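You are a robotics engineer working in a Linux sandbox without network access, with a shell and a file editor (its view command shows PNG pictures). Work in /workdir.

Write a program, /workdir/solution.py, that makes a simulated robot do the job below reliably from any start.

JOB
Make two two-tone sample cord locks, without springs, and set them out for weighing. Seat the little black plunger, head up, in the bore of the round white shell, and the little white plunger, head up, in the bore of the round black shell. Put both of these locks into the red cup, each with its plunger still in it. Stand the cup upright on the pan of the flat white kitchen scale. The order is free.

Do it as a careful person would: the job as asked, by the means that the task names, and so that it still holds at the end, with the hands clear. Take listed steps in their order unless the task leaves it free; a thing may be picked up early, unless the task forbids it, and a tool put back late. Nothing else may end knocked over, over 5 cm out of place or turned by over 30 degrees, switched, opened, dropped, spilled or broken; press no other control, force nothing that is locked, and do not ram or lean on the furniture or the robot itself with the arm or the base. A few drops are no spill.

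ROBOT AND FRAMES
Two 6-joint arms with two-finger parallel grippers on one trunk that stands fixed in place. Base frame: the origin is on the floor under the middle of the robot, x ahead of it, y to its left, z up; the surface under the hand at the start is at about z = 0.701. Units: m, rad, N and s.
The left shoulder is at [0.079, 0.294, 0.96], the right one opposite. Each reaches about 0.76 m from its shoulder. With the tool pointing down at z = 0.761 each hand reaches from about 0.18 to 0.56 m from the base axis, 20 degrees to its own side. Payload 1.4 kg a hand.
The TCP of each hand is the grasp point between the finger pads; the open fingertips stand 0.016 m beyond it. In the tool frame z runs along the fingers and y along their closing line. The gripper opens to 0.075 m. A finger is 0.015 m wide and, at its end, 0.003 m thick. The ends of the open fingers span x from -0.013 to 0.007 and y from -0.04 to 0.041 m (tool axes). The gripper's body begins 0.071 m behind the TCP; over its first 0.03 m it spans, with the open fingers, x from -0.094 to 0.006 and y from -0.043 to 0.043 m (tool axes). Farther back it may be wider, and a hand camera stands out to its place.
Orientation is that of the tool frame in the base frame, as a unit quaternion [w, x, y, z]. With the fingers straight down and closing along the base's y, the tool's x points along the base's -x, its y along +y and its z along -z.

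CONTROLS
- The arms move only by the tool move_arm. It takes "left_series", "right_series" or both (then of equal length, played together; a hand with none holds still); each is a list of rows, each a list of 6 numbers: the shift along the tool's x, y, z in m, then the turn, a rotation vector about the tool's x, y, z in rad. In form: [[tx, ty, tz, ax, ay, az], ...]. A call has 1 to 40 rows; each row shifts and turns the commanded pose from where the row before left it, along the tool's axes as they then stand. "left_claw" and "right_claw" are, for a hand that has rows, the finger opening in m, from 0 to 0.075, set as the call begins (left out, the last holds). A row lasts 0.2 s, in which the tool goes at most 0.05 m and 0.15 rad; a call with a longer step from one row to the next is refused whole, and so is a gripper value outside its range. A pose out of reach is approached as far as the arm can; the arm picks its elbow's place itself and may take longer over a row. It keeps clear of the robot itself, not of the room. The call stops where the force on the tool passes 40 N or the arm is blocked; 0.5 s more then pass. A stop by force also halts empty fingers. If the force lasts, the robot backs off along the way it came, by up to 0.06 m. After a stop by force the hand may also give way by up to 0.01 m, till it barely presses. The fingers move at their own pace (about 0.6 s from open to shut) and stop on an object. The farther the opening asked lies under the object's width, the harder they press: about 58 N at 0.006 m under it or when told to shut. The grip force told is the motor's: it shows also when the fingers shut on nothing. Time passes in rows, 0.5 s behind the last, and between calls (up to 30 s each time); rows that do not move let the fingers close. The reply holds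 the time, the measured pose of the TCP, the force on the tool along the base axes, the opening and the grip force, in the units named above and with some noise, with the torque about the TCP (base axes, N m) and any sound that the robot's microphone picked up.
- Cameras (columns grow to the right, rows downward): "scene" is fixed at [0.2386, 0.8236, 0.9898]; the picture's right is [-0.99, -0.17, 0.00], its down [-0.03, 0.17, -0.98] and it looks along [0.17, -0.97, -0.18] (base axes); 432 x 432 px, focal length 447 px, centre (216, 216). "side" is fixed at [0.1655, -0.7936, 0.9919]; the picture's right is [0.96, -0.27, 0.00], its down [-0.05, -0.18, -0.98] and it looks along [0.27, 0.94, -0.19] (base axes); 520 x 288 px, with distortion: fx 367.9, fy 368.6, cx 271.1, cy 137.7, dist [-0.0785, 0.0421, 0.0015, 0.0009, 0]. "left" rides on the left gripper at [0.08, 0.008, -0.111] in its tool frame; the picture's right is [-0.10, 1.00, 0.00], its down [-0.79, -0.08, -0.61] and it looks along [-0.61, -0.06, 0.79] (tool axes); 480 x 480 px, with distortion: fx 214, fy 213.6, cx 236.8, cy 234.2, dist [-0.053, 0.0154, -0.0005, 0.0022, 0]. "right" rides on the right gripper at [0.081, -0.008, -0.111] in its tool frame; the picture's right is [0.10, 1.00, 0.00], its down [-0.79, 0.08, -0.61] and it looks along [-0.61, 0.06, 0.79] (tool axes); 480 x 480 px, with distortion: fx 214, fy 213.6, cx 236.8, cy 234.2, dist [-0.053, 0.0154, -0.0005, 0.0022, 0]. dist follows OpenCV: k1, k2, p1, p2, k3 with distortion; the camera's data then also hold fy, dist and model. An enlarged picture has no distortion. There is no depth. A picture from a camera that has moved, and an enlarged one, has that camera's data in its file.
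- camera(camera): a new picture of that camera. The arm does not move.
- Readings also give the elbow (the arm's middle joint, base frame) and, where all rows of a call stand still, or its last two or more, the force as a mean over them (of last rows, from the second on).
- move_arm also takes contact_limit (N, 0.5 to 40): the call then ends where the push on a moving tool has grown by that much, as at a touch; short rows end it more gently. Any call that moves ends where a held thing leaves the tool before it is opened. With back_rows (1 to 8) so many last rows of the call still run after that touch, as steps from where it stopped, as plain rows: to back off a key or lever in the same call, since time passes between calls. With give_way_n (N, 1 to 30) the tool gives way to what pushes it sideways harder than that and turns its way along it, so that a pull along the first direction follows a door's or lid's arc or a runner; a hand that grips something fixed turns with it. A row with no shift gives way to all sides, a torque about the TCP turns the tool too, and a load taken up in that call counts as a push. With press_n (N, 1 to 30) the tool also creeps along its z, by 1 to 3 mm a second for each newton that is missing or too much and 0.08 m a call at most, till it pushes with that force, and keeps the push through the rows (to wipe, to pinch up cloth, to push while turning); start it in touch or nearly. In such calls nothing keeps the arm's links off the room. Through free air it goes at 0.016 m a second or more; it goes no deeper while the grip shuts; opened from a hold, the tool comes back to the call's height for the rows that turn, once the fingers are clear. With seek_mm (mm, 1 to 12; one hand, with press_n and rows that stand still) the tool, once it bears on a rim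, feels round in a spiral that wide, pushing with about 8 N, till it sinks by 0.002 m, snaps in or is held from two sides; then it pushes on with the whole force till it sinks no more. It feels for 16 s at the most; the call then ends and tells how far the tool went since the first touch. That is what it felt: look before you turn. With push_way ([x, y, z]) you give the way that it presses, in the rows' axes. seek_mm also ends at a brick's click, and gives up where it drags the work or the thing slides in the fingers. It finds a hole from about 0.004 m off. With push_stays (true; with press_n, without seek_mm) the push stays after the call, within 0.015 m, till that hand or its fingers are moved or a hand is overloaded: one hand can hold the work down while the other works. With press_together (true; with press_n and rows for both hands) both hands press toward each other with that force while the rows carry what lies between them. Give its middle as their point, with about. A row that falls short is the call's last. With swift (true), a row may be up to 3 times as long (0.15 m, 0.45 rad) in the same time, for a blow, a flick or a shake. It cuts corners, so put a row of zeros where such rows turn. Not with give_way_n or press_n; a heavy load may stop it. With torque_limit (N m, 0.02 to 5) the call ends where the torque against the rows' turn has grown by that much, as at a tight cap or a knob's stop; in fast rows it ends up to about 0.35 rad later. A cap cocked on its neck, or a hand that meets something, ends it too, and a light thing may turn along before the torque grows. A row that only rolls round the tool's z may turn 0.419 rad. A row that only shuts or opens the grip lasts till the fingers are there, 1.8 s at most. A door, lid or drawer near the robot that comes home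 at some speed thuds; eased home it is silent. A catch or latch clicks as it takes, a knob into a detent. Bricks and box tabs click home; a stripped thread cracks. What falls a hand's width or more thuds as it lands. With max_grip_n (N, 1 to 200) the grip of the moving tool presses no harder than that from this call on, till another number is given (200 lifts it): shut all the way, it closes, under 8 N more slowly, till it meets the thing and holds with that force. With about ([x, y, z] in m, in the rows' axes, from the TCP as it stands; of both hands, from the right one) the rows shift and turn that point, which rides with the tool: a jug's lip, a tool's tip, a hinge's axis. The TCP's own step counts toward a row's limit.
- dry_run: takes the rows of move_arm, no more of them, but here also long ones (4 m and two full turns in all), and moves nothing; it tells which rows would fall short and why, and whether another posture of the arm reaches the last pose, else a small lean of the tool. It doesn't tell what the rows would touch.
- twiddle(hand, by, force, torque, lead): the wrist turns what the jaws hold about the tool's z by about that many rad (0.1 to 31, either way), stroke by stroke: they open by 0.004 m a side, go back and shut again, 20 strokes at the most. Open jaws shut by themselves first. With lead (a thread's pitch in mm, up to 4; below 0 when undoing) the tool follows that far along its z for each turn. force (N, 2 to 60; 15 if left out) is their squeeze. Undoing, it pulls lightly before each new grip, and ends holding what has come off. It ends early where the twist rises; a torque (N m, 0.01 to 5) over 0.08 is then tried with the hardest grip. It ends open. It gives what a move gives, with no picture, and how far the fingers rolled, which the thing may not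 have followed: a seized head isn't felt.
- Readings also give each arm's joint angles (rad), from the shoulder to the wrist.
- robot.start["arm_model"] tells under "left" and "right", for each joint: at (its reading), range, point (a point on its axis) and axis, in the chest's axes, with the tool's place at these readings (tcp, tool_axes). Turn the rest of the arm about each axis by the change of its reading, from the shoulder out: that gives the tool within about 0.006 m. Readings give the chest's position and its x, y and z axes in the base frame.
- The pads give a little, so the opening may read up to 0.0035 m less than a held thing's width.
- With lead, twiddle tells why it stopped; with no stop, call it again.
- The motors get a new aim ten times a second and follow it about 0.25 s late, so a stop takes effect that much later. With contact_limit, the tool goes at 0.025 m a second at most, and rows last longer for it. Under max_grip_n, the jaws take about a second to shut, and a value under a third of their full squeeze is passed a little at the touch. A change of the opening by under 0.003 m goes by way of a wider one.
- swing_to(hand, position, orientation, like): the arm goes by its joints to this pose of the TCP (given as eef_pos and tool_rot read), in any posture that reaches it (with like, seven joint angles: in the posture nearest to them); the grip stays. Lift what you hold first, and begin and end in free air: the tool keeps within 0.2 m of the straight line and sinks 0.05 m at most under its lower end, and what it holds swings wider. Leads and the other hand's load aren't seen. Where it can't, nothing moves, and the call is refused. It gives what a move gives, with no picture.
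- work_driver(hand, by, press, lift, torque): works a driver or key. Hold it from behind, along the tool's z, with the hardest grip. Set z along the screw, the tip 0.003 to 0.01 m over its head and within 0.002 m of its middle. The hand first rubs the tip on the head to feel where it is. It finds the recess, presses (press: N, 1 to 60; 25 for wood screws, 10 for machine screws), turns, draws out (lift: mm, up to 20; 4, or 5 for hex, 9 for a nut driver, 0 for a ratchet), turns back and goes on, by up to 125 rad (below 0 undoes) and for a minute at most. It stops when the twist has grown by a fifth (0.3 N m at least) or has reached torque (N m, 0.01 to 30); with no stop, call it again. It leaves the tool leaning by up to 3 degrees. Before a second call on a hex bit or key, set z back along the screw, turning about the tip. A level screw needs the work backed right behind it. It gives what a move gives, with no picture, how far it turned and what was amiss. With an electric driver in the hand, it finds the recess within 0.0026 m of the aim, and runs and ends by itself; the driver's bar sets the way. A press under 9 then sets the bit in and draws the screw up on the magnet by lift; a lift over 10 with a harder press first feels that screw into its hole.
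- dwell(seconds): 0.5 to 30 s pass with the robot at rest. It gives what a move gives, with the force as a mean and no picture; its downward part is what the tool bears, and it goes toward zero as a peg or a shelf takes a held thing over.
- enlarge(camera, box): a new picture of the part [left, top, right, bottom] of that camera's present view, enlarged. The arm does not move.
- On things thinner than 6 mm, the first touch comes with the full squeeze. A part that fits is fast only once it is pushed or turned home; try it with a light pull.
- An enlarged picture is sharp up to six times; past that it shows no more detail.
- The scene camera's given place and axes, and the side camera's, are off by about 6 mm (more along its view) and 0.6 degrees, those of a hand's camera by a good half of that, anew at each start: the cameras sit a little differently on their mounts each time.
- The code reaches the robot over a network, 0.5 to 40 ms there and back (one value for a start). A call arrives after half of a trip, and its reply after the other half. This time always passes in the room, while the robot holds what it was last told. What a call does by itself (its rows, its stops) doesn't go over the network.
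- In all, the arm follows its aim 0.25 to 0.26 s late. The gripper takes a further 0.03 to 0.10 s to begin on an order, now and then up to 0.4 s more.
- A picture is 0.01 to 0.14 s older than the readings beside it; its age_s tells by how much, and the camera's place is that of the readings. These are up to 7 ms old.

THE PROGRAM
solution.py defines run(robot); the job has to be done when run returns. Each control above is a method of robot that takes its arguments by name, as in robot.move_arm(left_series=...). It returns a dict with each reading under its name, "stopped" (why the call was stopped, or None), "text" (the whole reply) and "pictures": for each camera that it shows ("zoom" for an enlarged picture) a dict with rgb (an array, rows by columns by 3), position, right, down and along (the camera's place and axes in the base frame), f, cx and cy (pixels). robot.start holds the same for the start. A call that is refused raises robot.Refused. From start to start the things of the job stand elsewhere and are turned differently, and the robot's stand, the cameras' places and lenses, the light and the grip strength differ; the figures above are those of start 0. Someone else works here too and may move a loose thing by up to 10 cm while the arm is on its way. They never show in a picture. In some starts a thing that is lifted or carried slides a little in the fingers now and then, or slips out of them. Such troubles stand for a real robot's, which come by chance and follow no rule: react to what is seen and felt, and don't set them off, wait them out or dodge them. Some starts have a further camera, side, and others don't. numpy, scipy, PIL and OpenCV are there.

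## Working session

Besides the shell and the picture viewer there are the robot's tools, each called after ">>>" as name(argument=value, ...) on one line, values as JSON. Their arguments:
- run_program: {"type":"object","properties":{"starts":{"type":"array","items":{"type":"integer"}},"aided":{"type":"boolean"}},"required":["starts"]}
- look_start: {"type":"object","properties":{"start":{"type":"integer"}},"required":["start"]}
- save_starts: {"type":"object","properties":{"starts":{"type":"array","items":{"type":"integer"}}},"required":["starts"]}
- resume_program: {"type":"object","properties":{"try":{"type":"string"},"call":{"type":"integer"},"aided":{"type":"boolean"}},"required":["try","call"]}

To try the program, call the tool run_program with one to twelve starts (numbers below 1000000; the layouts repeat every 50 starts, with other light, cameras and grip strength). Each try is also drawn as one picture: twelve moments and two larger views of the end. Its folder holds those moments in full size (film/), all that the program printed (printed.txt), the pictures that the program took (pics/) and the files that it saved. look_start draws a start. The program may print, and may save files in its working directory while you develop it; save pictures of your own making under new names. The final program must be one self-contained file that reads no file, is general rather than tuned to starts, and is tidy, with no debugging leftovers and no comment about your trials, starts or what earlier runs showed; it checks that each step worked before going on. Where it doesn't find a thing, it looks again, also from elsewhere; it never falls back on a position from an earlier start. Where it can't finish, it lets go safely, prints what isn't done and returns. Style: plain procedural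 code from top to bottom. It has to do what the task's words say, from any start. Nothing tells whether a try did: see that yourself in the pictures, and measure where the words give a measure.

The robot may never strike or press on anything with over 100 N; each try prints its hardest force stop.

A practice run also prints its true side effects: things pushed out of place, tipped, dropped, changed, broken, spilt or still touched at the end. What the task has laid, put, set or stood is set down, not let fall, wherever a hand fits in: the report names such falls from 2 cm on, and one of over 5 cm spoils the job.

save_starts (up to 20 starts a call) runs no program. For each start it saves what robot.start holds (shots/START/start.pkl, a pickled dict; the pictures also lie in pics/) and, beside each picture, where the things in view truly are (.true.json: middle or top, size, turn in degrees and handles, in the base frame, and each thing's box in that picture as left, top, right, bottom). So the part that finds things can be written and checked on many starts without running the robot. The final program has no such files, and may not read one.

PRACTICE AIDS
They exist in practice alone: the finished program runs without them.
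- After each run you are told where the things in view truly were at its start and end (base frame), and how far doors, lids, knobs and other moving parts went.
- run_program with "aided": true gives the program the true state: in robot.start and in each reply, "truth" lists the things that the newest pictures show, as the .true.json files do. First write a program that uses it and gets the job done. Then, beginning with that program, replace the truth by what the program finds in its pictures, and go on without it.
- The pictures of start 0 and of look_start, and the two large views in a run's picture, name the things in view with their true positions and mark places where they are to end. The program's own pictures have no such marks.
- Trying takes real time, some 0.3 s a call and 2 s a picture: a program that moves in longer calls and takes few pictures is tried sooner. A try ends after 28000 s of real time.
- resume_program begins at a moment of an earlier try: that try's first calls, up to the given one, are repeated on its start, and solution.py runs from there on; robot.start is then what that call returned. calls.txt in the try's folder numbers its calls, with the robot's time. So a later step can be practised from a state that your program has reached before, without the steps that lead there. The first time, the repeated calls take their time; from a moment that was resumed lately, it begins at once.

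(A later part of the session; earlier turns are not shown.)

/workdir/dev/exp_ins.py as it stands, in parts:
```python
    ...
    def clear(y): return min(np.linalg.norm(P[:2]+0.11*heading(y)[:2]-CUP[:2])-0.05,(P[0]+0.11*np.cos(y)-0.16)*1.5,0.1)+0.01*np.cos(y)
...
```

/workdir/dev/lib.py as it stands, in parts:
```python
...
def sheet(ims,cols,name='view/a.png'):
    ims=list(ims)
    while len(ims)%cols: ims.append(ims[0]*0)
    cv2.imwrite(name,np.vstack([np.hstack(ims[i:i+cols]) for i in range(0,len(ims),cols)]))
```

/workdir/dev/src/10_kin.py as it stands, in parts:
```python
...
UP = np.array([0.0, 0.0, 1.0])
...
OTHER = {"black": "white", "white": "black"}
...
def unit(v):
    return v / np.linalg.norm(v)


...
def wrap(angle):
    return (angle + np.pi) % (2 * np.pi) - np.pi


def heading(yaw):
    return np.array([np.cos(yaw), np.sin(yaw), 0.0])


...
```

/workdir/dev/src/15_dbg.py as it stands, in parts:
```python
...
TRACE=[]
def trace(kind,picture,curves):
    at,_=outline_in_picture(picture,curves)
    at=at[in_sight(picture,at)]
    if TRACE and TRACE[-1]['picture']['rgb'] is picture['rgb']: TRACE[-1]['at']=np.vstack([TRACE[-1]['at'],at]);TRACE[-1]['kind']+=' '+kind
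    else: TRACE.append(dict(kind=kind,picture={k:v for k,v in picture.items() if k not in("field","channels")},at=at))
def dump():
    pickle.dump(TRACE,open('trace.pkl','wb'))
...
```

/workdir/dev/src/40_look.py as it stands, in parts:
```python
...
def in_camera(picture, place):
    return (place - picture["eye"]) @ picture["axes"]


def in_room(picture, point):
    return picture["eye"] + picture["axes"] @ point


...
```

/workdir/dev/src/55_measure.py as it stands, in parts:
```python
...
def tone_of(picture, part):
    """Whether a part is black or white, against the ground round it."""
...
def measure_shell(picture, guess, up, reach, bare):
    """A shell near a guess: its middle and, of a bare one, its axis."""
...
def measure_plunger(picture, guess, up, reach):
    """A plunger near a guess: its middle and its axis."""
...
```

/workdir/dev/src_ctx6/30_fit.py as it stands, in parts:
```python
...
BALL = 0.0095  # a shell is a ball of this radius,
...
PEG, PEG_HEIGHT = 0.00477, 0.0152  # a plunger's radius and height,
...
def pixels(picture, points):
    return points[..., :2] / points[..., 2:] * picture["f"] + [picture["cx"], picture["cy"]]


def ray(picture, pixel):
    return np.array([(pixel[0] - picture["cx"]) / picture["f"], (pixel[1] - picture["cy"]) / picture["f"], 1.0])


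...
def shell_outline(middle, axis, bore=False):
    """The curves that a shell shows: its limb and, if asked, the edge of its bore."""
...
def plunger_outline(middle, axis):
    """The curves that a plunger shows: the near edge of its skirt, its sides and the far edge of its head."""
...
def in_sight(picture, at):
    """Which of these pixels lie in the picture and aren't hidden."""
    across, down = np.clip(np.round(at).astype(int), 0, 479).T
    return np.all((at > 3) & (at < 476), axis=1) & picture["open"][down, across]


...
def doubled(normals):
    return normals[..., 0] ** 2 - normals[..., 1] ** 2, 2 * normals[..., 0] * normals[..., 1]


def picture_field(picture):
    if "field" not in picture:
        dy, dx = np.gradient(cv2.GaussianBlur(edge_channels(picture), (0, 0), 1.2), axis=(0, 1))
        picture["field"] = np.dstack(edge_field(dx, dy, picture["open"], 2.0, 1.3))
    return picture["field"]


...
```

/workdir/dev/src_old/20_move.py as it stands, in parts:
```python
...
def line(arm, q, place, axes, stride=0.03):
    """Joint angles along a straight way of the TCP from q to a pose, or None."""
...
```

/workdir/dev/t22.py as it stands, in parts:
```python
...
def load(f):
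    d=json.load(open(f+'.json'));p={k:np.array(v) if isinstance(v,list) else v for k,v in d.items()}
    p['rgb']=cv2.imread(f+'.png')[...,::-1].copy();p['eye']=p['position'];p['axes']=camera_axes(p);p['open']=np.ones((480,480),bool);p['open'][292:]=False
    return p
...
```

```bash
cd /workdir/dev; cat tv.py lib.py; ls; ls ../runs | tail -30; python3 -c "
import pickle
L=pickle.load(open('layouts.pkl','rb'))
print(type(L),len(L)); 
k=list(L)[0] if isinstance(L,dict) else 0
print(L[k])"; nproc; free -g
```

```text
# tv.py run:i ... : whole close-ups with fit and finger mask
import sys,pickle,cv2,numpy as np
ims=[];C={}
for a in sys.argv[1:]:
    r,ii=a.split(':');T=C.setdefault(r,pickle.load(open('runs/'+r+'/trace.pkl','rb')))
    for i in ii.split(','):
        t=T[int(i)];p=t['picture'];im=(255*(p['rgb'][...,::-1]/255.)**0.7).astype(np.uint8).copy()
        m=p['open'].astype(np.uint8);im[(m>0)&(cv2.erode(m,np.ones((3,3),np.uint8))==0)]=(255,0,0)
        for q in t['at'][::2]: cv2.circle(im,tuple(np.round(q).astype(int).tolist()),1,(0,0,255),-1)
        im=cv2.resize(im,(320,320),interpolation=cv2.INTER_AREA);cv2.putText(im,f"{r[-2:]} {i} {t['kind']}",(3,14),0,0.45,(0,200,0),1);ims.append(im)
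cols=min(4,len(ims))
while len(ims)%cols: ims.append(ims[0]*0)
cv2.imwrite('view/a.png',np.vstack([np.hstack(ims[i:i+cols]) for i in range(0,len(ims),cols)]))
import pickle,glob,time,sys,os
for f in sorted(glob.glob('/workdir/dev/src/[1-8]*.py')): exec(open(f).read())
np.set_printoptions(linewidth=200,suppress=True,precision=2)
def draw(z,curves,w=100,k=2,hidden=None,gamma=1.0,at0=None):
    at,_=outline_in_picture(z,curves);c=(at.mean(0) if at0 is None else np.array(at0)).round().astype(int).clip(0,479)
    a=cv2.copyMakeBorder(z['rgb'][...,::-1],w,w,w,w,0)[c[1]:c[1]+2*w,c[0]:c[0]+2*w]
    a=(255*(a/255.)**gamma).astype(np.uint8)
    a=cv2.resize(a,None,fx=k,fy=k,interpolation=cv2.INTER_CUBIC)
    if hidden is not None: at=at[~hidden(at)]
    for p in at[::2]: cv2.circle(a,tuple(np.round((p-c+w+0.5)*k-0.5).astype(int)),0,(0,0,255),-1)
    return a
def sheet(ims,cols,name='view/a.png'):
    ims=list(ims)
    while len(ims)%cols: ims.append(ims[0]*0)
    cv2.imwrite(name,np.vstack([np.hstack(ims[i:i+cols]) for i in range(0,len(ims),cols)]))
an1.py
an2.py
an3.py
ed.py
exp_0.py
exp_a.py
exp_b.py
exp_base.py
exp_c.py
exp_d.py
exp_data.py
exp_dry.py
exp_e.py
exp_f.py
exp_g.py
exp_ins.py
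exp_prof.py
exp_s.py
exp_side.py
exp_sv.py
exp_t.py
exp_tips.py
keep.pkl
kin.py
last_full.py
lay.py
layouts.pkl
lg.sh
lib.py
mk.sh
mont.py
none.py
one.py
prof.py
sheet.py
src
src_ctx6
src_old
src_v1
summ.py
t10.py
t11.py
t12.py
t13.py
t14.py
t15.py
t16.py
t17.py
t18.py
t19.py
t2.py
t20.py
t21.py
t22.py
t23.py
t24.py
t25.py
t26.py
t27.py
t28.py
t29.py
t3.py
t30.py
t31.py
t4.py
t5.py
t6.py
t7.py
t8.py
t9.py
tfit.py
tr.py
tv.py
views.pkl
036_start6
036_start7
037_start6
038_start3
039_start3
039_start4
039_start5
040_start0
040_start1
040_start2
040_start27
040_start3
040_start31
040_start4
040_start5
040_start6
040_start7
041_start0
041_start1
041_start2
041_start4
041_start6
041_start7
042_start6
043_start0
043_start2
043_start4
043_start6
043_start7
043_start8
<class 'dict'> 50
[{'name': 'cord lock plunger', 'centre': [0.312, -0.017, 0.709], 'size': [0.01, 0.01, 0.015], 'yaw': -18.0, 'tilt': 0, 'foot_top_z': [0.701, 0.716], 'box': [99, 120, 109, 129]}, {'name': 'shell bore', 'top': [0.344, 0.056, 0.702], 'size': [0.006, 0.006], 'yaw': -69.0}, {'name': 'cord lock plunger', 'centre': [0.287, -0.134, 0.709], 'size': [0.01, 0.01, 0.015], 'yaw': 135.0, 'tilt': 0, 'foot_top_z': [0.701, 0.716], 'box': [21, 114, 34, 123]}, {'name': 'shell bore', 'top': [0.244, 0.106, 0.702], 'size': [0.006, 0.006], 'yaw': -97.0}, {'name': 'cord lock shell', 'centre': [0.244, 0.106, 0.709], 'size': [0.019, 0.019, 0.016], 'yaw': -97.0, 'tilt': 0, 'foot_top_z': [0.701, 0.717], 'box': [158, 48, 174, 67]}, {'name': 'red cup for rejects', 'centre': [0.46, 0.14, 0.734], 'size': [0.082, 0.08, 0.065], 'yaw': -90.0, 'tilt': 0, 'foot_top_z': [0.701, 0.767], 'box': [191, 180, 239, 232]}, {'name': 'cord lock shell', 'centre': [0.344, 0.056, 0.709], 'size': [0.019, 0.019, 0.016], 'yaw': -69.0, 'tilt': 0, 'foot_top_z':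 [0.701, 0.717], 'box': [148, 133, 161, 146]}, {'name': 'kitchen scale pan', 'top': [0.658, 0.11, 0.719], 'size': [0.146, 0.14], 'yaw': -90.0}, {'name': 'cord lock', 'centre': [0.458, 0.279, 0.718], 'size': [0.019, 0.019, 0.016], 'yaw': 20.0, 'tilt': 104, 'foot_top_z': [0.704, 0.733], 'box': [288, 185, 298, 196]}, {'name': 'cord lock', 'centre': [0.473, 0.259, 0.718], 'size': [0.019, 0.019, 0.016], 'yaw': -3.0, 'tilt': 103, 'foot_top_z': [0.704, 0.733], 'box': [277, 194, 287, 204]}, {'name': 'captive push button', 'centre': [0.459, 0.301, 0.724], 'handles': [[0.459, 0.301, 0.73]], 'moves': 'slides', 'axis': [0.0, 0.0, -1.0], 'now': -0.0, 'shut_open': [0.0, 0.003], 'box': [302, 189, 309, 195]}, {'name': 'cord lock', 'centre': [0.491, 0.259, 0.718], 'size': [0.019, 0.019, 0.016], 'yaw': -14.0, 'tilt': 104, 'foot_top_z': [0.706, 0.731], 'box': [277, 203, 287, 213]}, {'name': 'cord lock', 'centre': [0.459, 0.301, 0.717], 'size': [0.019, 0.019, 0.016], 'yaw': -157.0, 'tilt': 0, 'foot_top_z': [0.709, 0.724], 'box': [299, 184, 310, 195]}, {'name': 'captive push button', 'centre': [0.493, 0.266, 0.716], 'handles': [[0.494, 0.271, 0.715]], 'moves': 'slides', 'axis': [-0.2, -0.95, 0.25], 'now': -0.0, 'shut_open': [0.0, 0.003]}, {'name': 'cord lock', 'centre': [0.489, 0.298, 0.718], 'size': [0.019, 0.019, 0.016], 'yaw': 122.0, 'tilt': 62, 'foot_top_z': [0.703, 0.733], 'box': [297, 200, 308, 209]}, {'name': 'cord lock', 'centre': [0.463, 0.326, 0.718], 'size': [0.019, 0.019, 0.016], 'yaw': 151.0, 'tilt': 96, 'foot_top_z': [0.707, 0.728], 'box': [314, 185, 325, 196]}]
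2
               total        used        free      shared  buff/cache   available
Mem:               3           0           3           0           0           3
Swap:              0           0           0
```

```bash
cd /workdir; cat > dev/t32.py <<'E'
exec(open('/workdir/dev/lib.py').read())
L=pickle.load(open('dev/layouts.pkl','rb'))
D=[]
for r in sorted(glob.glob('runs/04[0-3]_start*')):
    if not os.path.exists(r+'/trace.pkl'): continue
    s=int(r.split('start')[1]);T=pickle.load(open(r+'/trace.pkl','rb'))
    touched=set()
    tr=[t for t in L[s%50] if t['name'] in('cord lock shell','cord lock plunger')]
    for i,t in enumerate(T):
        kinds=t['kind'].split()
        p=t['picture']
        if kinds[0]=='held':
            # whatever is nearest under the hand counts as touched
            c=t['at'].mean(0);w=in_room(p,ray(p,c)*0.125)
            j=int(np.argmin([np.linalg.norm(np.array(x['centre'][:2])-w[:2]) for x in tr]));touched.add(j);continue
        if kinds[0]=='follow':
            c=t['at'].mean(0);w=in_room(p,ray(p,c)*0.14)
            j=int(np.argmin([np.linalg.norm(np.array(x['centre'][:2])-w[:2]) for x in tr]));touched.add(j);continue
        kind=kinds[-2]
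        if kind not in('shell','plunger') or float(kinds[-1])<0.7 or kinds[0]=='no' and kind=='shell': continue
        at=t['at'][-100:] if kind=='plunger' else t['at'][:100]
        c=(at.min(0)+at.max(0))/2 if kind=='plunger' else at.mean(0)
        if kind=='shell':
            A=np.c_[2*at,np.ones(len(at))];x=np.linalg.lstsq(A,(at**2).sum(1),rcond=None)[0];c=x[:2];rad=np.sqrt(x[2]+c@c);depth=BALL*p['f']/rad
        else:
            d=p['axes']@ray(p,c);depth=(0.709-p['eye'][2])/d[2]
        if depth>0.3: continue
        g=in_room(p,ray(p,c)*depth)
        m=measure_shell(p,g,UP,0.003,True) if kind=='shell' else measure_plunger(p,g,UP,0.003)
        TRACE.clear()
        if m is None or m['share']<0.65: continue
        j=int(np.argmin([np.linalg.norm(np.array(x['centre'][:2])-m['place'][:2])+(kind not in x['name']) for x in tr]))
        if j in touched or np.linalg.norm(np.array(tr[j]['centre'][:2])-m['place'][:2])>0.025: continue
        m['tone']=tone_of(p,m)
        D.append(dict(run=r[5:],i=i,j=j,part=m,yaw=np.radians(tr[j]['yaw']),picture={k:v for k,v in p.items() if k not in('field','channels')}))
    print(r,len(D),flush=True)
# majority tone
import collections
for d in D:
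    d['tone']=collections.Counter(e['part']['tone'] for e in D if e['run'][4:]==d['run'][4:] and e['j']==d['j']).most_common(1)[0][0]
pickle.dump(D,open('dev/yaw.pkl','wb'))
print(collections.Counter((d['part']['kind'],d['tone'],np.linalg.norm(d['part']['place']-d['picture']['eye'])<0.21) for d in D))
E
python3 dev/t32.py
```

```text
runs/040_start0 0
runs/040_start1 0
runs/040_start2 0
runs/040_start27 0
runs/040_start3 0
runs/040_start31 0
runs/040_start4 0
runs/040_start5 0
runs/040_start6 0
runs/040_start7 0Traceback (most recent call last):
  File "/workdir/dev/t32.py", line 19, in <module>
    kind=kinds[-2]
         ~~~~~^^^^
IndexError: list index out of range
```

```bash
cd /workdir; sed -i 's/        kind=kinds\[-2\]/        if len(kinds)<2 or not kinds[-1][0].isdigit(): continue\n        kind=kinds[-2]/' dev/t32.py; python3 dev/t32.py
```

```text
runs/040_start0 0
runs/040_start1 0
runs/040_start2 0
runs/040_start27 0
runs/040_start3 0
runs/040_start31 0
runs/040_start4 0
runs/040_start5 0
runs/040_start6 0
runs/040_start7 0
runs/041_start0 25
runs/041_start1 41
runs/041_start2 200
runs/041_start4 232
runs/041_start6 250
runs/041_start7 266
runs/043_start0 285
runs/043_start2 303
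runs/043_start4 326
runs/043_start6 338
runs/043_start7 360
runs/043_start8 378
Counter({('plunger', 'white', np.True_): 120, ('plunger', 'black', np.True_): 120, ('shell', 'white', np.True_): 33, ('shell', 'black', np.True_): 28, ('shell', 'white', np.False_): 24, ('plunger', 'black', np.False_): 21, ('plunger', 'white', np.False_): 17, ('shell', 'black', np.False_): 15})
```

```bash
cd /workdir; cat > dev/t33.py <<'E'
exec(open('/workdir/dev/lib.py').read())
D=pickle.load(open('dev/yaw.pkl','rb'))
kind,tone=sys.argv[1:3]
def relyaw(d):
    v=d['picture']['eye']-d['part']['place']
    return np.degrees(wrap(2*(d['yaw']-np.arctan2(v[1],v[0])))/2)
S=[d for d in D if d['part']['kind']==kind and d['tone']==tone and np.linalg.norm(d['part']['place']-d['picture']['eye'])<0.19]
seen=set();U=[]
for d in S:
    k=(d['run'][4:],int(relyaw(d)//8))
    if k not in seen: seen.add(k);U.append(d)
U.sort(key=relyaw);ims=[]
for d in U[:20]:
    p=d['picture'];m=in_camera(p,d['part']['place']);c=pixels(p,m);w=int(p['f']/m[2]*(0.012 if kind=='shell' else 0.010))
    a=cv2.getRectSubPix(p['rgb'][...,::-1].copy(),(2*w,2*w),tuple(c))
    a=(255*(a/255.)**(0.5 if tone=='black' else 1.3)).astype(np.uint8)
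    a=cv2.resize(a,(240,240),interpolation=cv2.INTER_CUBIC);cv2.putText(a,'%d d%d'%(relyaw(d),1000*np.linalg.norm(m)),(3,14),0,0.5,(0,0,255),1);ims.append(a)
sheet(ims,5)
E
python3 dev/t33.py shell white; cp view/a.png view/a1.png; python3 dev/t33.py shell black; cp view/a.png view/a2.png; python3 dev/t33.py plunger white; cp view/a.png view/a3.png; python3 dev/t33.py plunger black; cp view/a.png view/a4.png
```

```text
(no output)
```

View /workdir/view/a1.png

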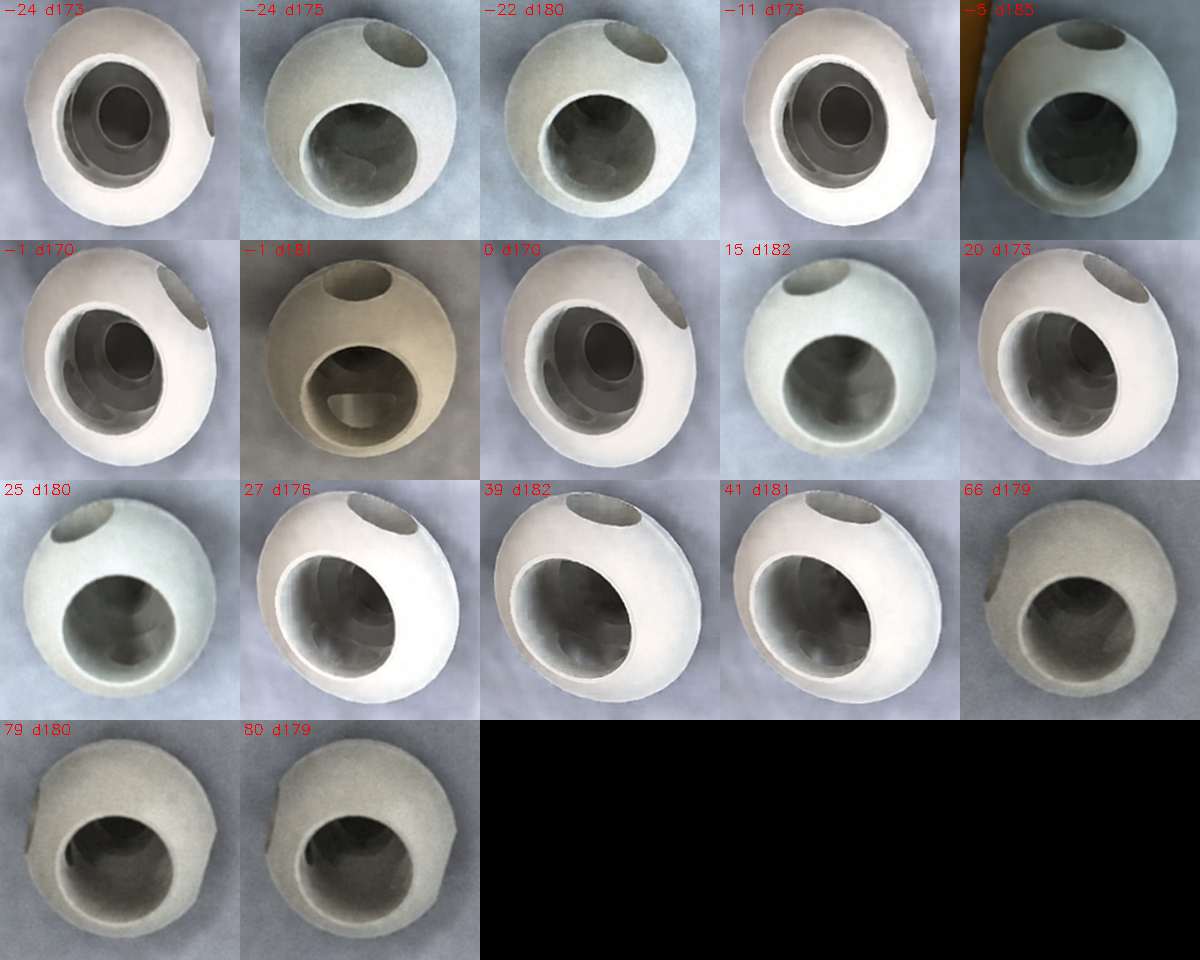

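View /workdir/view/a2.png

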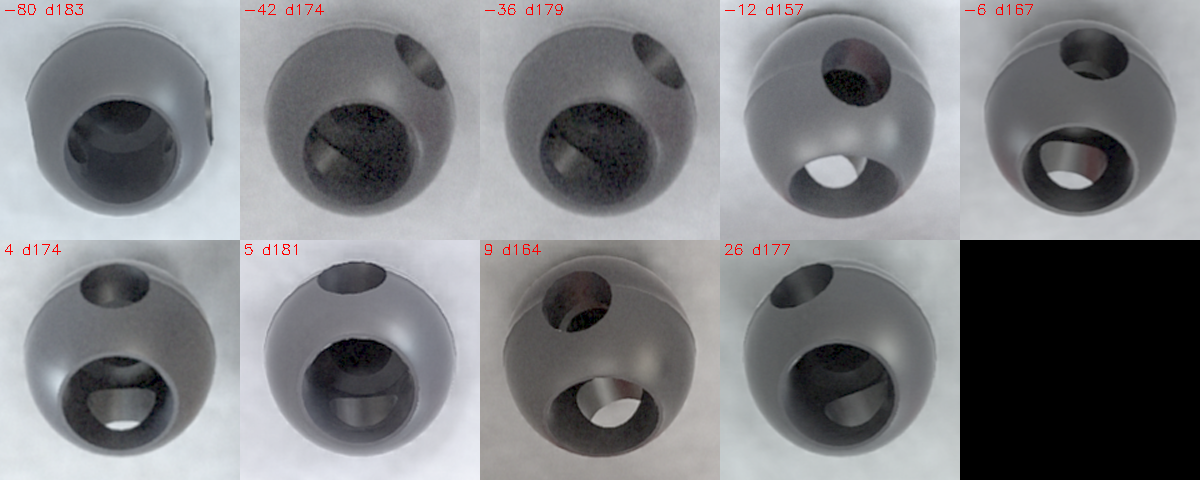

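View /workdir/view/a3.png

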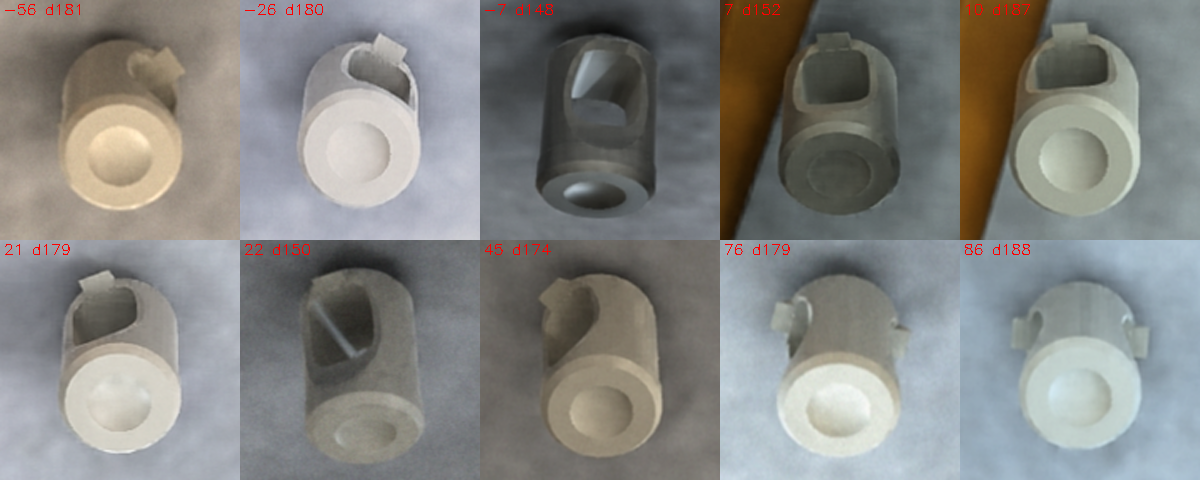

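View /workdir/view/a4.png

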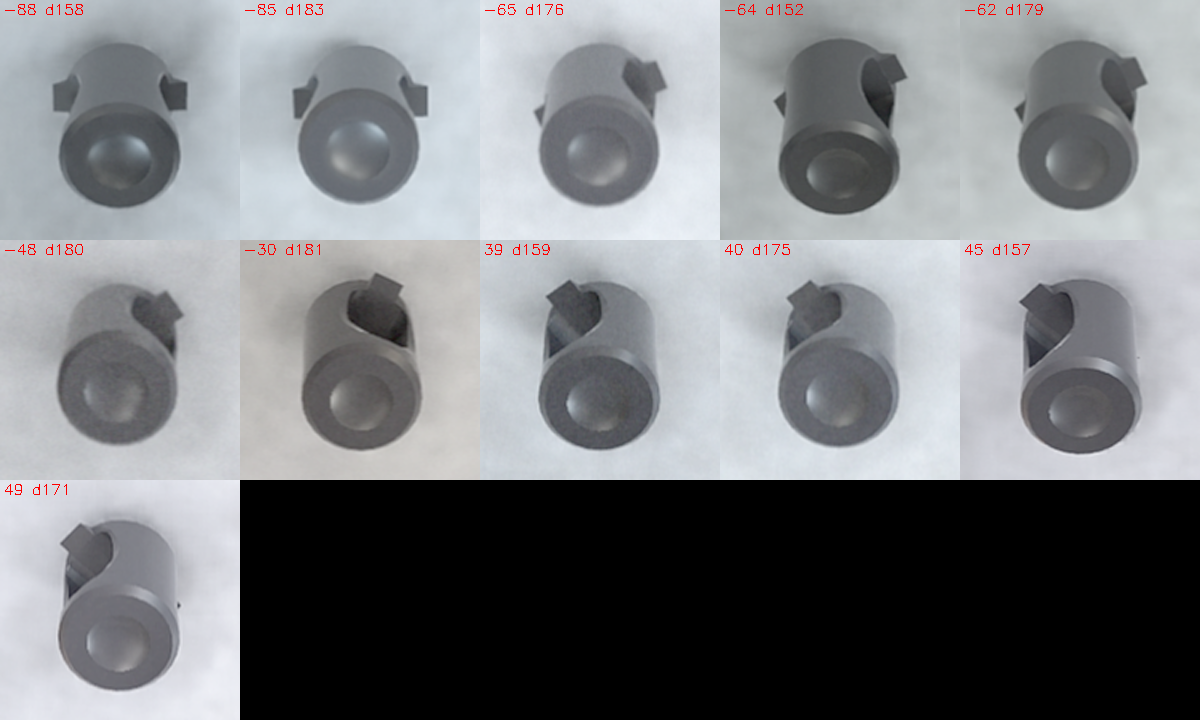

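```bash
cd /workdir; cat > dev/t34.py <<'E'
exec(open('/workdir/dev/lib.py').read())
D=pickle.load(open('dev/yaw.pkl','rb'))
def relyaw(d):
    v=d['picture']['eye']-d['part']['place']
    return wrap(2*(d['yaw']-np.arctan2(v[1],v[0])))/2
def near(d): return np.linalg.norm(d['part']['place']-d['picture']['eye'])<0.19
def frame(d):
    v=d['picture']['eye']-d['part']['place'];u=d['part']['up'];x=heading(np.arctan2(v[1],v[0])+relyaw(d));x=unit(x-u*(u@x));return x,np.cross(u,x),u
def samp(d,P,N=None):
    p=d['picture'];at=pixels(p,in_camera(p,P)).astype(np.float32);g=p['rgb'].astype(np.float32).mean(2)
    a=cv2.remap(g,at[...,0],at[...,1],cv2.INTER_CUBIC)
    v=unit(p['eye']-d['part']['place']);w=np.ones(a.shape) if N is None else np.clip(N@v-0.1,0,1)
    return a/np.median(a[w>0.2*w.max()]),w
ims=[]
def show(acc,lo,hi,x0,y0,sc):
    a=sum(a*w for a,w in acc)/(sum(w for a,w in acc)+1e-6);a=np.uint8(np.clip((a-lo)/(hi-lo),0,1)*255);a=cv2.cvtColor(a,cv2.COLOR_GRAY2BGR)
    for k in range(-9,16):
        x=int(round(x0+k*sc));y=int(round(y0-k*sc))
        cv2.line(a,(x,0),(x,8 if k%5 else 20),(0,0,255));cv2.line(a,(0,y),(8 if k%5 else 20,y),(0,0,255))
    ims.append(a)
for tone in OTHER:
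    z,y=np.mgrid[200:-200:-1,-200:200]*0.00004;x=np.sqrt(np.maximum(BALL**2-y*y-z*z,0));acc=[]
    for d in D:
        if d['part']['kind']=='shell' and d['tone']==tone and near(d):
            X,Y,U=frame(d);N=x[...,None]*X+y[...,None]*Y+z[...,None]*U;acc.append(samp(d,d['part']['place']+N,N/BALL))
    show(acc,0.2,1.5,200,200,25)
    z,y=np.mgrid[400:0:-1,-200:200]*0.00004;a=y/PEG;acc=[]
    for d in D:
        if d['part']['kind']=='plunger' and d['tone']==tone and near(d):
            X,Y,U=frame(d);N=np.cos(a)[...,None]*X+np.sin(a)[...,None]*Y;acc.append(samp(d,d['part']['place']+PEG*N+(z[...,None]-PEG_HEIGHT/2)*U,N))
    show(acc,0.3,1.6,200,400,25)
    x,y=np.mgrid[200:-200:-1,-200:200]*0.00004;acc=[]
    for d in D:
        if d['part']['kind']=='plunger' and d['tone']==tone and near(d):
            X,Y,U=frame(d);acc.append(samp(d,d['part']['place']+x[...,None]*X+y[...,None]*Y+(0.0035-PEG_HEIGHT/2)*U))
    show(acc,0.2,1.6,200,200,25)
sheet(ims,3)
E
python3 dev/t34.py
```

```text
(no output)
```

View /workdir/view/a.png

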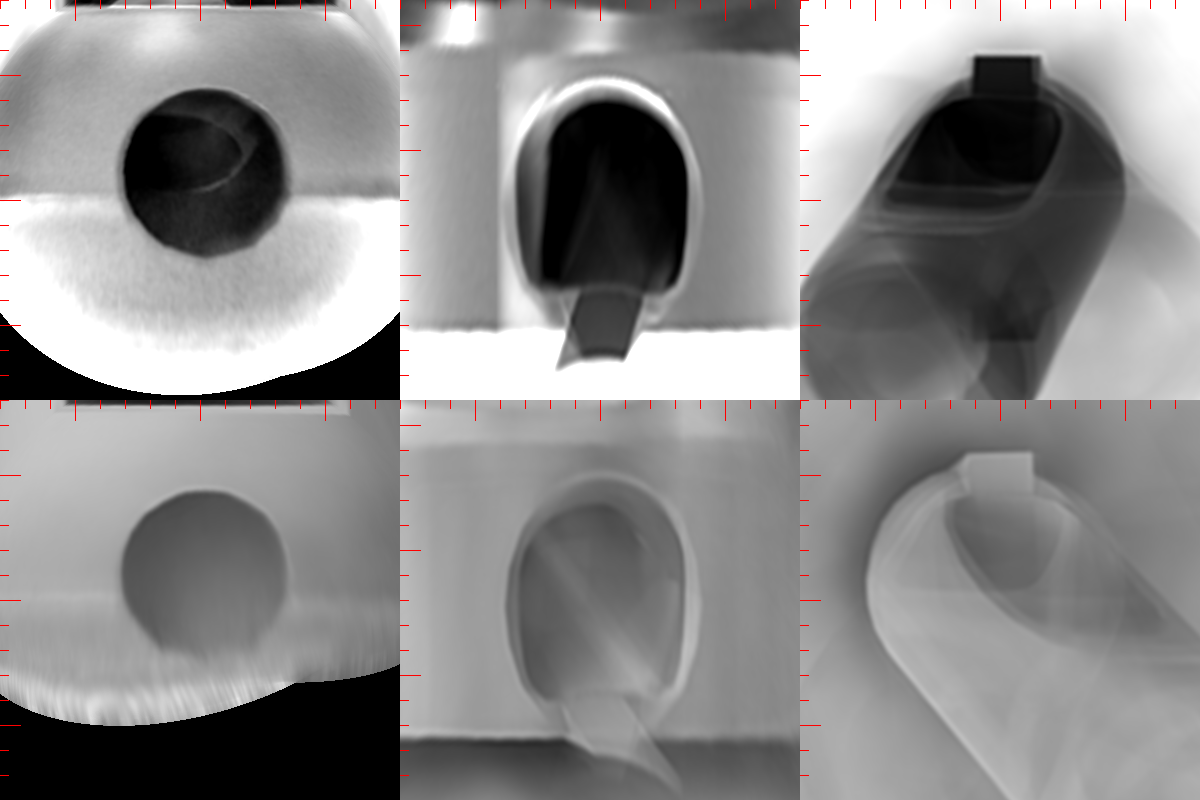

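```bash
cd /workdir; cat > dev/t35.py <<'E'
exec(open('/workdir/dev/lib.py').read())
D=pickle.load(open('dev/yaw.pkl','rb'))
P=dict(r=0.0033,z=0.0011,w=0.0031,sill=0.0044,arch=0.009,top=0.012,bw=0.00135,br=0.0063,bh=0.0044,base=0.2,vis=0.0,bvis=-0.3,hide=3)
def cord_hole(kind):
    """points (way, across, up), tangents, facing"""
    if kind=='shell':
        t=np.linspace(0,2*np.pi,48);y,z=P['r']*np.cos(t),P['z']+P['r']*np.sin(t)
        lines=[(np.c_[np.sqrt(BALL**2-y*y-z*z),y,z],None)]
    else:
        t=np.linspace(0,np.pi,24);y=np.r_[np.full(10,P['w']),P['w']*np.cos(t),np.full(10,-P['w'])]
        z=np.r_[np.linspace(P['sill'],P['arch'],10,endpoint=False),P['arch']+(P['top']-P['arch'])*np.sin(t),np.linspace(P['sill'],P['arch'],10,endpoint=False)[::-1]]
        lines=[(np.c_[np.sqrt(PEG**2-y*y),y,z-PEG_HEIGHT/2],'w')]
        c=np.array([[PEG-0.0004,P['bw']],[P['br'],P['bw']],[P['br'],-P['bw']],[PEG-0.0004,-P['bw']]])
        for a,b in zip(c,c[1:]): lines.append((np.c_[np.linspace(a,b,8),np.full(8,P['bh']-PEG_HEIGHT/2)],'b'))
    pts=np.vstack([(l[1:]+l[:-1])/2 for l,_ in lines]);tan=np.vstack([np.diff(l,axis=0) for l,_ in lines])
    barb=np.concatenate([np.full(len(l)-1,k=='b') for l,k in lines])
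    nor=pts*([1,1,1] if kind=='shell' else [1,1,0]);nor/=np.linalg.norm(nor,axis=1,keepdims=True)
    return pts,tan,nor,barb
def scores(p,part,yaws):
    m,u=in_camera(p,part['place']),part['up']@p['axes'];pts,tan,nor,barb=cord_hole(part['kind']);view=-unit(m)
    F=picture_field(p);out=[]
    own=np.zeros((480,480),np.uint8)
    if P['hide']:
        for c in (shell_outline(m,u) if part['kind']=='shell' else plunger_outline(m,u)):
            cv2.polylines(own,[np.int32(np.round(pixels(p,c[0])))],False,1,P['hide'])
    for yaw in yaws:
        s=0
        for y in (yaw,yaw+np.pi):
            x=heading(y)@p['axes'];x=unit(x-u*(u@x));R=np.array([x,np.cross(u,x),u])
            X=m+pts@R;at=pixels(p,X);step=pixels(p,X+tan@R)-at;ln=np.linalg.norm(step,axis=1)
            see=(nor@R@view>np.where(barb,P['bvis'],P['vis']))&in_sight(p,at)
            a,b=np.round(at[see]).astype(int).T;n=(step/ln[:,None])[see][:,::-1]*[1,-1]
            s+=(((F[b,a]*np.column_stack(doubled(n))).sum(1)-P['base'])*ln[see]*(1-own[b,a])).sum()
        out.append(s*m[2]/p['f']*1000)
    return np.array(out)
def near(d): return np.linalg.norm(d['part']['place']-d['picture']['eye'])
def relyaw(d):
    v=d['picture']['eye']-d['part']['place'];return np.degrees(wrap(2*(d['yaw']-np.arctan2(v[1],v[0])))/2)
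seen=set();U=[]
for d in D:
    k=(d['run'],d['j'],int(relyaw(d)//6),int(near(d)//0.015))
    if k not in seen: seen.add(k);U.append(d)
yaws=np.radians(np.arange(0,180,3))
def ev(kind,show=False):
    for tone in OTHER:
        E=[]
        for d in U:
            if d['part']['kind']==kind and d['tone']==tone:
                s=scores(d['picture'],d['part'],yaws);k=s.argmax();e=np.degrees(wrap(2*(yaws[k]-d['yaw']))/2)
                second=s[np.abs(wrap(2*(yaws-yaws[k]))/2)>0.3].max()
                E.append((e,s[k],s[k]-second,near(d)*1000,relyaw(d)))
                if show and abs(e)>8: print('   ',d['run'],d['i'],np.round(E[-1],1))
        E=np.array(E)
        for lo,hi in((0,210),(210,400)):
            m=(E[:,3]>=lo)&(E[:,3]<hi);print(kind,tone,lo,m.sum(),'bad',(np.abs(E[m,0])>8).sum(),'rms %.1f'%np.sqrt(np.mean(np.minimum(E[m,0]**2,64))),'score',np.percentile(E[m,1],[0,10,50]),'margin',np.percentile(E[m,2],[0,10,50]))
if __name__=='__main__':
    ev('shell',True);ev('plunger',True)
E
time python3 dev/t35.py
```

```text
    041_start1 30 [ 68.    5.5   1.1 227.7  26. ]
    041_start4 30 [ 87.    6.5   0.7 230.    3.2]
    041_start6 39 [ 49.    6.3   1.3 217.5  42.1]
    041_start7 30 [ -8.    5.1   2.6 236.5 -80.9]
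    043_start4 16 [ -9.    4.2   0.5 331.8 -81.7]
    043_start4 28 [ 81.    6.5   0.9 231.3   2.4]
    043_start6 40 [-53.    6.5   2.3 226.7 -41.2]
    043_start6 42 [-56.    5.7   0.8 179.7 -37. ]
    043_start6 51 [-50.    6.3   1.7 174.9 -42.3]
shell black 0 16 bad 2 rms 3.3 score [5.32 5.54 6.46] margin [0.07 0.39 1.9 ]
shell black 210 15 bad 7 rms 6.0 score [4.18 4.48 6.28] margin [0.4  0.58 1.45]
    041_start2 159 [ 59.    1.5   0.1 299.6  11.9]
    041_start2 184 [ 62.    1.4   0.4 300.9  12.1]
shell white 0 25 bad 0 rms 1.7 score [5.23 5.76 6.44] margin [1.67 1.99 3.52]
shell white 210 21 bad 2 rms 3.2 score [1.39 3.96 5.67] margin [0.09 0.43 2.5 ]
    041_start4 2 [-84.    3.1   1.  323.7 -82.4]
    041_start7 3 [-75.    3.    0.4 318.   53.4]
    041_start7 17 [ -9.    5.2   3.3 417.2  32.6]
    043_start4 2 [-90.    2.8   0.3 324.3 -82.2]
    043_start7 3 [-69.    2.7   0.5 319.1  54.5]
    043_start7 17 [ -9.    4.9   2.7 416.6  32.5]
    043_start8 18 [ 51.    1.2   0.6 316.7  54. ]
    043_start8 85 [  9.    0.7   1.4 231.1 -77.2]
plunger black 0 28 bad 0 rms 4.2 score [-0.71  0.14  2.79] margin [0.26 0.83 2.28]
plunger black 210 19 bad 6 rms 5.3 score [-0.07  1.14  2.82] margin [0.32 0.41 1.06]
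    041_start0 33 [ -9.    1.4   1.6 179.   77. ]
    041_start0 34 [ -9.    2.1   0.5 156.7  79. ]
    041_start1 4 [-13.    4.8   1.2 368.4  29.8]
    043_start0 33 [ -9.    1.2   1.2 177.   77.8]
    043_start0 34 [ -9.    2.6   0.6 155.2  78.6]
    043_start0 37 [ -9.    1.9   0.9 150.   77.6]
    043_start7 36 [-11.    1.4   0.4 153.8  83.8]
plunger white 0 35 bad 6 rms 5.1 score [0.29 1.35 3.64] margin [0.35 0.7  3.54]
plunger white 210 17 bad 1 rms 4.4 score [1.24 1.44 3.63] margin [0.   0.67 1.66]
real	0m16.447s
user	0m12.042s
sys	0m4.598s
```

```bash
cd /workdir; cat > dev/t36.py <<'E'
__name__='x'
exec(open('/workdir/dev/t35.py').read())
def tot(kind): return np.mean([scores(d['picture'],d['part'],d['yaw']+np.radians([-3,0,3])).max() for d in U if d['part']['kind']==kind and near(d)<0.21])
P['base']=0.3
for kind,keys in(('shell','r z'),('plunger','br bh bw w arch top sill br bh w arch top')):
    for k in keys.split():
        v0=P[k];res=[]
        for dv in np.arange(-4,5)*0.0002:
            P[k]=v0+dv;res.append(tot(kind))
        P[k]=v0+(np.argmax(res)-4)*0.0002;print(k,P[k],np.round(res,2))
ev('plunger',True)
E
time python3 dev/t36.py
```

```text
r 0.0033 [ 0.14  1.29  2.29  4.3   6.01  5.71  3.44  1.55 -0.13]
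z 0.0011 [0.32 1.45 3.2  4.92 6.01 5.89 4.47 2.59 0.91]
br 0.0061 [ 1.04  1.24  1.46  1.48  1.25  0.79  0.28 -0.17 -0.59]
bh 0.0036000000000000003 [2.3  2.23 2.05 1.8  1.48 1.15 0.83 0.54 0.31]
bw 0.0015500000000000002 [0.33 0.73 1.23 1.86 2.3  2.37 2.18 1.85 1.59]
w 0.0031 [0.16 0.75 1.68 2.34 2.37 2.21 1.9  1.35 0.7 ]
arch 0.0096 [2.1  2.17 2.23 2.31 2.37 2.4  2.43 2.43 2.41]
top 0.0128 [0.95 1.31 1.7  2.07 2.43 2.72 2.97 3.14 3.25]
sill 0.005200000000000001 [3.16 3.19 3.22 3.24 3.25 3.25 3.26 3.26 3.26]
br 0.005900000000000001 [2.22 2.64 3.33 3.61 3.26 2.5  1.88 1.4  0.98]
bh 0.0032 [3.56 3.78 3.85 3.83 3.61 3.29 2.91 2.53 2.18]
w 0.0031 [1.87 2.37 3.18 3.68 3.85 3.84 3.48 2.73 1.93]
arch 0.009399999999999999 [3.83 3.86 3.86 3.86 3.85 3.82 3.78 3.73 3.66]
top 0.0132 [2.96 3.26 3.54 3.72 3.86 3.93 3.95 3.94 3.92]
    041_start4 2 [-75.    2.6   0.7 323.7 -82.4]
    041_start6 3 [ 10.    2.8   2.1 357.4 -22.2]
    041_start7 3 [-72.    2.4   0.7 318.   53.4]
    043_start4 2 [-81.    2.    0.4 324.3 -82.2]
    043_start7 3 [-72.    2.2   0.5 319.1  54.5]
    043_start7 17 [ -9.    4.5   1.6 416.6  32.5]
    043_start8 18 [ 36.    1.1   0.1 316.7  54. ]
plunger black 0 28 bad 0 rms 0.9 score [2.94 3.02 3.62] margin [2.55 2.67 3.69]
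plunger black 210 19 bad 6 rms 5.1 score [1.12 2.12 2.72] margin [0.12 0.42 2.06]
    041_start0 1 [ 66.    2.1   0.7 325.9 -63.7]
    041_start1 4 [-13.    3.4   0.3 368.4  29.8]
    041_start1 34 [ 80.    0.9   0.  187.3  10.1]
    041_start6 37 [ 85.    3.5   0.9 149.   -7.5]
    041_start6 38 [ 82.    2.4   0.1 156.8  -7.4]
    043_start0 1 [ 66.    2.1   0.8 327.1 -64.3]
    043_start2 41 [ 89.    1.4   0.1 235.6 -56.9]
plunger white 0 35 bad 3 rms 2.9 score [0.92 2.63 4.43] margin [0.   1.63 4.14]
plunger white 210 17 bad 4 rms 4.1 score [1.36 2.1  3.43] margin [0.11 0.33 1.83]
real	0m32.709s
user	0m29.464s
sys	0m3.440s
```

```bash
cd /workdir; cat > dev/t37.py <<'E'
__name__='x'
exec(open('/workdir/dev/t35.py').read())
P.update(br=0.0059,bh=0.0032,bw=0.0015,w=0.0031,arch=0.0094,top=0.0132,sill=0.005,base=0.3,hide=0,neg=1.0)
def scores(p,part,yaws):
    m,u=in_camera(p,part['place']),part['up']@p['axes'];pts,tan,nor,barb=cord_hole(part['kind']);view=-unit(m)
    F=picture_field(p);out=[]
    def support(X,T,see):
        at=pixels(p,X);step=pixels(p,X+T)-at;ln=np.linalg.norm(step,axis=1);see=see&in_sight(p,at)
        a,b=np.round(at[see]).astype(int).T;n=(step/ln[:,None])[see][:,::-1]*[1,-1]
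        return (((F[b,a]*np.column_stack(doubled(n))).sum(1)-P['base'])*ln[see]).sum()
    if part['kind']=='shell':
        LX,LT=shell_outline(m,u)[0];LT=LT*2*np.pi*BALL/150
    for yaw in yaws:
        s=0
        for y in (yaw,yaw+np.pi):
            x=heading(y)@p['axes'];x=unit(x-u*(u@x));R=np.array([x,np.cross(u,x),u])
            s+=support(m+pts@R,tan@R,nor@R@view>np.where(barb,P['bvis'],P['vis']))
            if part['kind']=='shell':
                l=(LX-m)@R.T;s-=P['neg']*support(LX,LT,(l[:,0]>0)&(np.hypot(l[:,1],l[:,2]-P['z'])<P['r']))
        out.append(s*m[2]/p['f']*1000)
    return np.array(out)
for k in(dict(),dict(vis=-0.2),dict(vis=-0.1,base=0.2),dict(base=0.1),dict(base=0.4)):
    P.update(k);print(k);ev('shell',not k);ev('plunger',not k)
E
time python3 dev/t37.py
```

```text
{}
    041_start4 19 [ 81.    0.    1.  331.5 -81.1]
    041_start7 15 [ 58.   -1.7   0.2 332.4 -75.7]
    041_start7 30 [-62.    1.3   0.1 236.5 -80.9]
    041_start7 32 [-83.    1.6   0.2 183.3 -80.6]
    043_start4 16 [ 84.   -0.    1.  331.8 -81.7]
    043_start7 15 [ 58.   -1.7   0.3 332.1 -76.4]
    043_start7 29 [-86.    2.7   0.5 234.5 -81.5]
    043_start7 30 [-74.    2.7   0.9 178.5 -80.4]
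shell black 0 16 bad 2 rms 3.2 score [1.63 3.58 8.51] margin [0.16 1.2  6.27]
shell black 210 15 bad 6 rms 5.2 score [-1.73 -1.01  6.37] margin [0.08 0.21 4.5 ]
    041_start2 159 [-55.    5.    1.4 299.6  11.9]
    041_start2 184 [-58.    4.8   1.6 300.9  12.1]
    041_start6 76 [ 87.    3.4   0.5 231.9  77.9]
    041_start6 83 [-39.    3.4   0.5 179.2  66.6]
    043_start6 87 [-48.    3.    0.3 228.7  75.6]
    043_start6 88 [-42.    3.5   0.2 180.4  79.6]
    043_start6 95 [-30.    3.6   0.5 179.6  67.4]
shell white 0 25 bad 3 rms 3.2 score [2.92 3.5  9.35] margin [0.16 0.58 6.2 ]
shell white 210 21 bad 4 rms 3.8 score [1.98 3.43 7.52] margin [0.33 1.31 4.56]
    043_start7 3 [-87.    1.    0.4 319.1  54.5]
plunger black 0 28 bad 0 rms 1.1 score [3.77 4.25 5.05] margin [2.57 3.21 4.17]
plunger black 210 19 bad 1 rms 3.0 score [1.03 1.9  3.12] margin [0.4  0.86 2.3 ]
    041_start1 4 [-13.    2.    0.5 368.4  29.8]
    041_start1 34 [ 59.    0.9   0.4 187.3  10.1]
    041_start6 37 [ 85.    3.6   1.5 149.   -7.5]
    041_start6 38 [ 79.    2.8   1.3 156.8  -7.4]
plunger white 0 35 bad 3 rms 2.8 score [0.89 3.49 5.38] margin [0.43 1.91 4.52]
plunger white 210 17 bad 1 rms 2.5 score [1.7  1.91 4.55] margin [0.52 1.16 2.84]
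{'vis': -0.2}
shell black 0 16 bad 1 rms 2.5 score [4.47 4.64 9.37] margin [0.13 0.43 4.8 ]
shell black 210 15 bad 5 rms 4.8 score [1.83 2.37 8.48] margin [0.08 0.24 4.52]
shell white 0 25 bad 0 rms 1.6 score [4.36 6.44 9.64] margin [0.52 4.02 6.28]
shell white 210 21 bad 3 rms 3.8 score [4.52 5.56 8.51] margin [0.26 1.92 3.69]
plunger black 0 28 bad 0 rms 1.0 score [4.13 5.99 7.44] margin [0.51 2.53 4.05]
plunger black 210 19 bad 3 rms 4.0 score [4.25 4.67 5.7 ] margin [0.28 0.53 2.2 ]
plunger white 0 35 bad 5 rms 3.3 score [2.59 4.02 6.5 ] margin [0.55 1.59 4.03]
plunger white 210 17 bad 2 rms 3.3 score [2.9  3.33 6.07] margin [0.08 0.44 2.3 ]
{'vis': -0.1, 'base': 0.2}
shell black 0 16 bad 2 rms 3.2 score [ 4.61  6.42 10.99] margin [0.12 0.52 5.66]
shell black 210 15 bad 6 rms 5.2 score [2.14 2.34 8.29] margin [0.14 0.2  2.58]
shell white 0 25 bad 4 rms 3.5 score [ 5.52  5.72 11.76] margin [0.17 0.29 6.18]
shell white 210 21 bad 5 rms 4.2 score [ 4.05  5.72 10.35] margin [0.08 0.77 3.51]
plunger black 0 28 bad 0 rms 0.9 score [6.02 7.01 8.98] margin [1.02 1.8  4.49]
plunger black 210 19 bad 3 rms 3.8 score [4.44 5.22 7.24] margin [0.17 0.31 2.59]
plunger white 0 35 bad 5 rms 3.4 score [4.4  5.98 7.81] margin [0.07 0.91 2.95]
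plunger white 210 17 bad 3 rms 3.7 score [4.02 4.93 7.7 ] margin [0.22 0.34 2.33]
{'base': 0.1}
shell black 0 16 bad 3 rms 3.7 score [ 6.62  8.6  12.85] margin [0.16 0.6  5.43]
shell black 210 15 bad 6 rms 5.2 score [ 3.39  3.61 10.2 ] margin [0.01 0.24 2.2 ]
shell white 0 25 bad 4 rms 3.5 score [ 6.91  7.42 13.61] margin [0.11 0.41 6.09]
shell white 210 21 bad 6 rms 4.6 score [ 6.14  7.49 12.21] margin [0.25 0.86 3.57]
plunger black 0 28 bad 0 rms 1.1 score [ 7.92  8.82 11.39] margin [0.28 0.92 4.22]
plunger black 210 19 bad 5 rms 4.6 score [6.81 7.93 9.88] margin [0.22 0.41 2.39]
plunger white 0 35 bad 7 rms 3.9 score [ 7.06  8.13 10.08] margin [0.14 0.62 2.5 ]
plunger white 210 17 bad 6 rms 5.0 score [ 6.37  7.67 10.11] margin [0.11 0.32 1.62]
{'base': 0.4}
shell black 0 16 bad 1 rms 2.5 score [1.08 2.22 7.27] margin [0.5  0.65 5.89]
shell black 210 15 bad 6 rms 5.2 score [-0.22  0.01  4.46] margin [0.02 0.13 3.32]
shell white 0 25 bad 0 rms 1.6 score [3.1  4.41 8.  ] margin [0.8  2.43 6.12]
shell white 210 21 bad 2 rms 2.9 score [2.54 3.   6.49] margin [0.7  1.44 4.11]
plunger black 0 28 bad 0 rms 0.9 score [2.24 3.01 4.31] margin [1.61 3.19 5.16]
plunger black 210 19 bad 2 rms 3.5 score [0.43 0.64 2.77] margin [0.09 1.46 2.82]
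plunger white 0 35 bad 4 rms 3.1 score [-0.92  1.43  3.85] margin [0.39 1.58 4.35]
plunger white 210 17 bad 2 rms 3.3 score [-0.42  0.05  3.86] margin [0.09 0.51 2.58]
real	0m51.973s
user	0m46.030s
sys	0m6.134s
```

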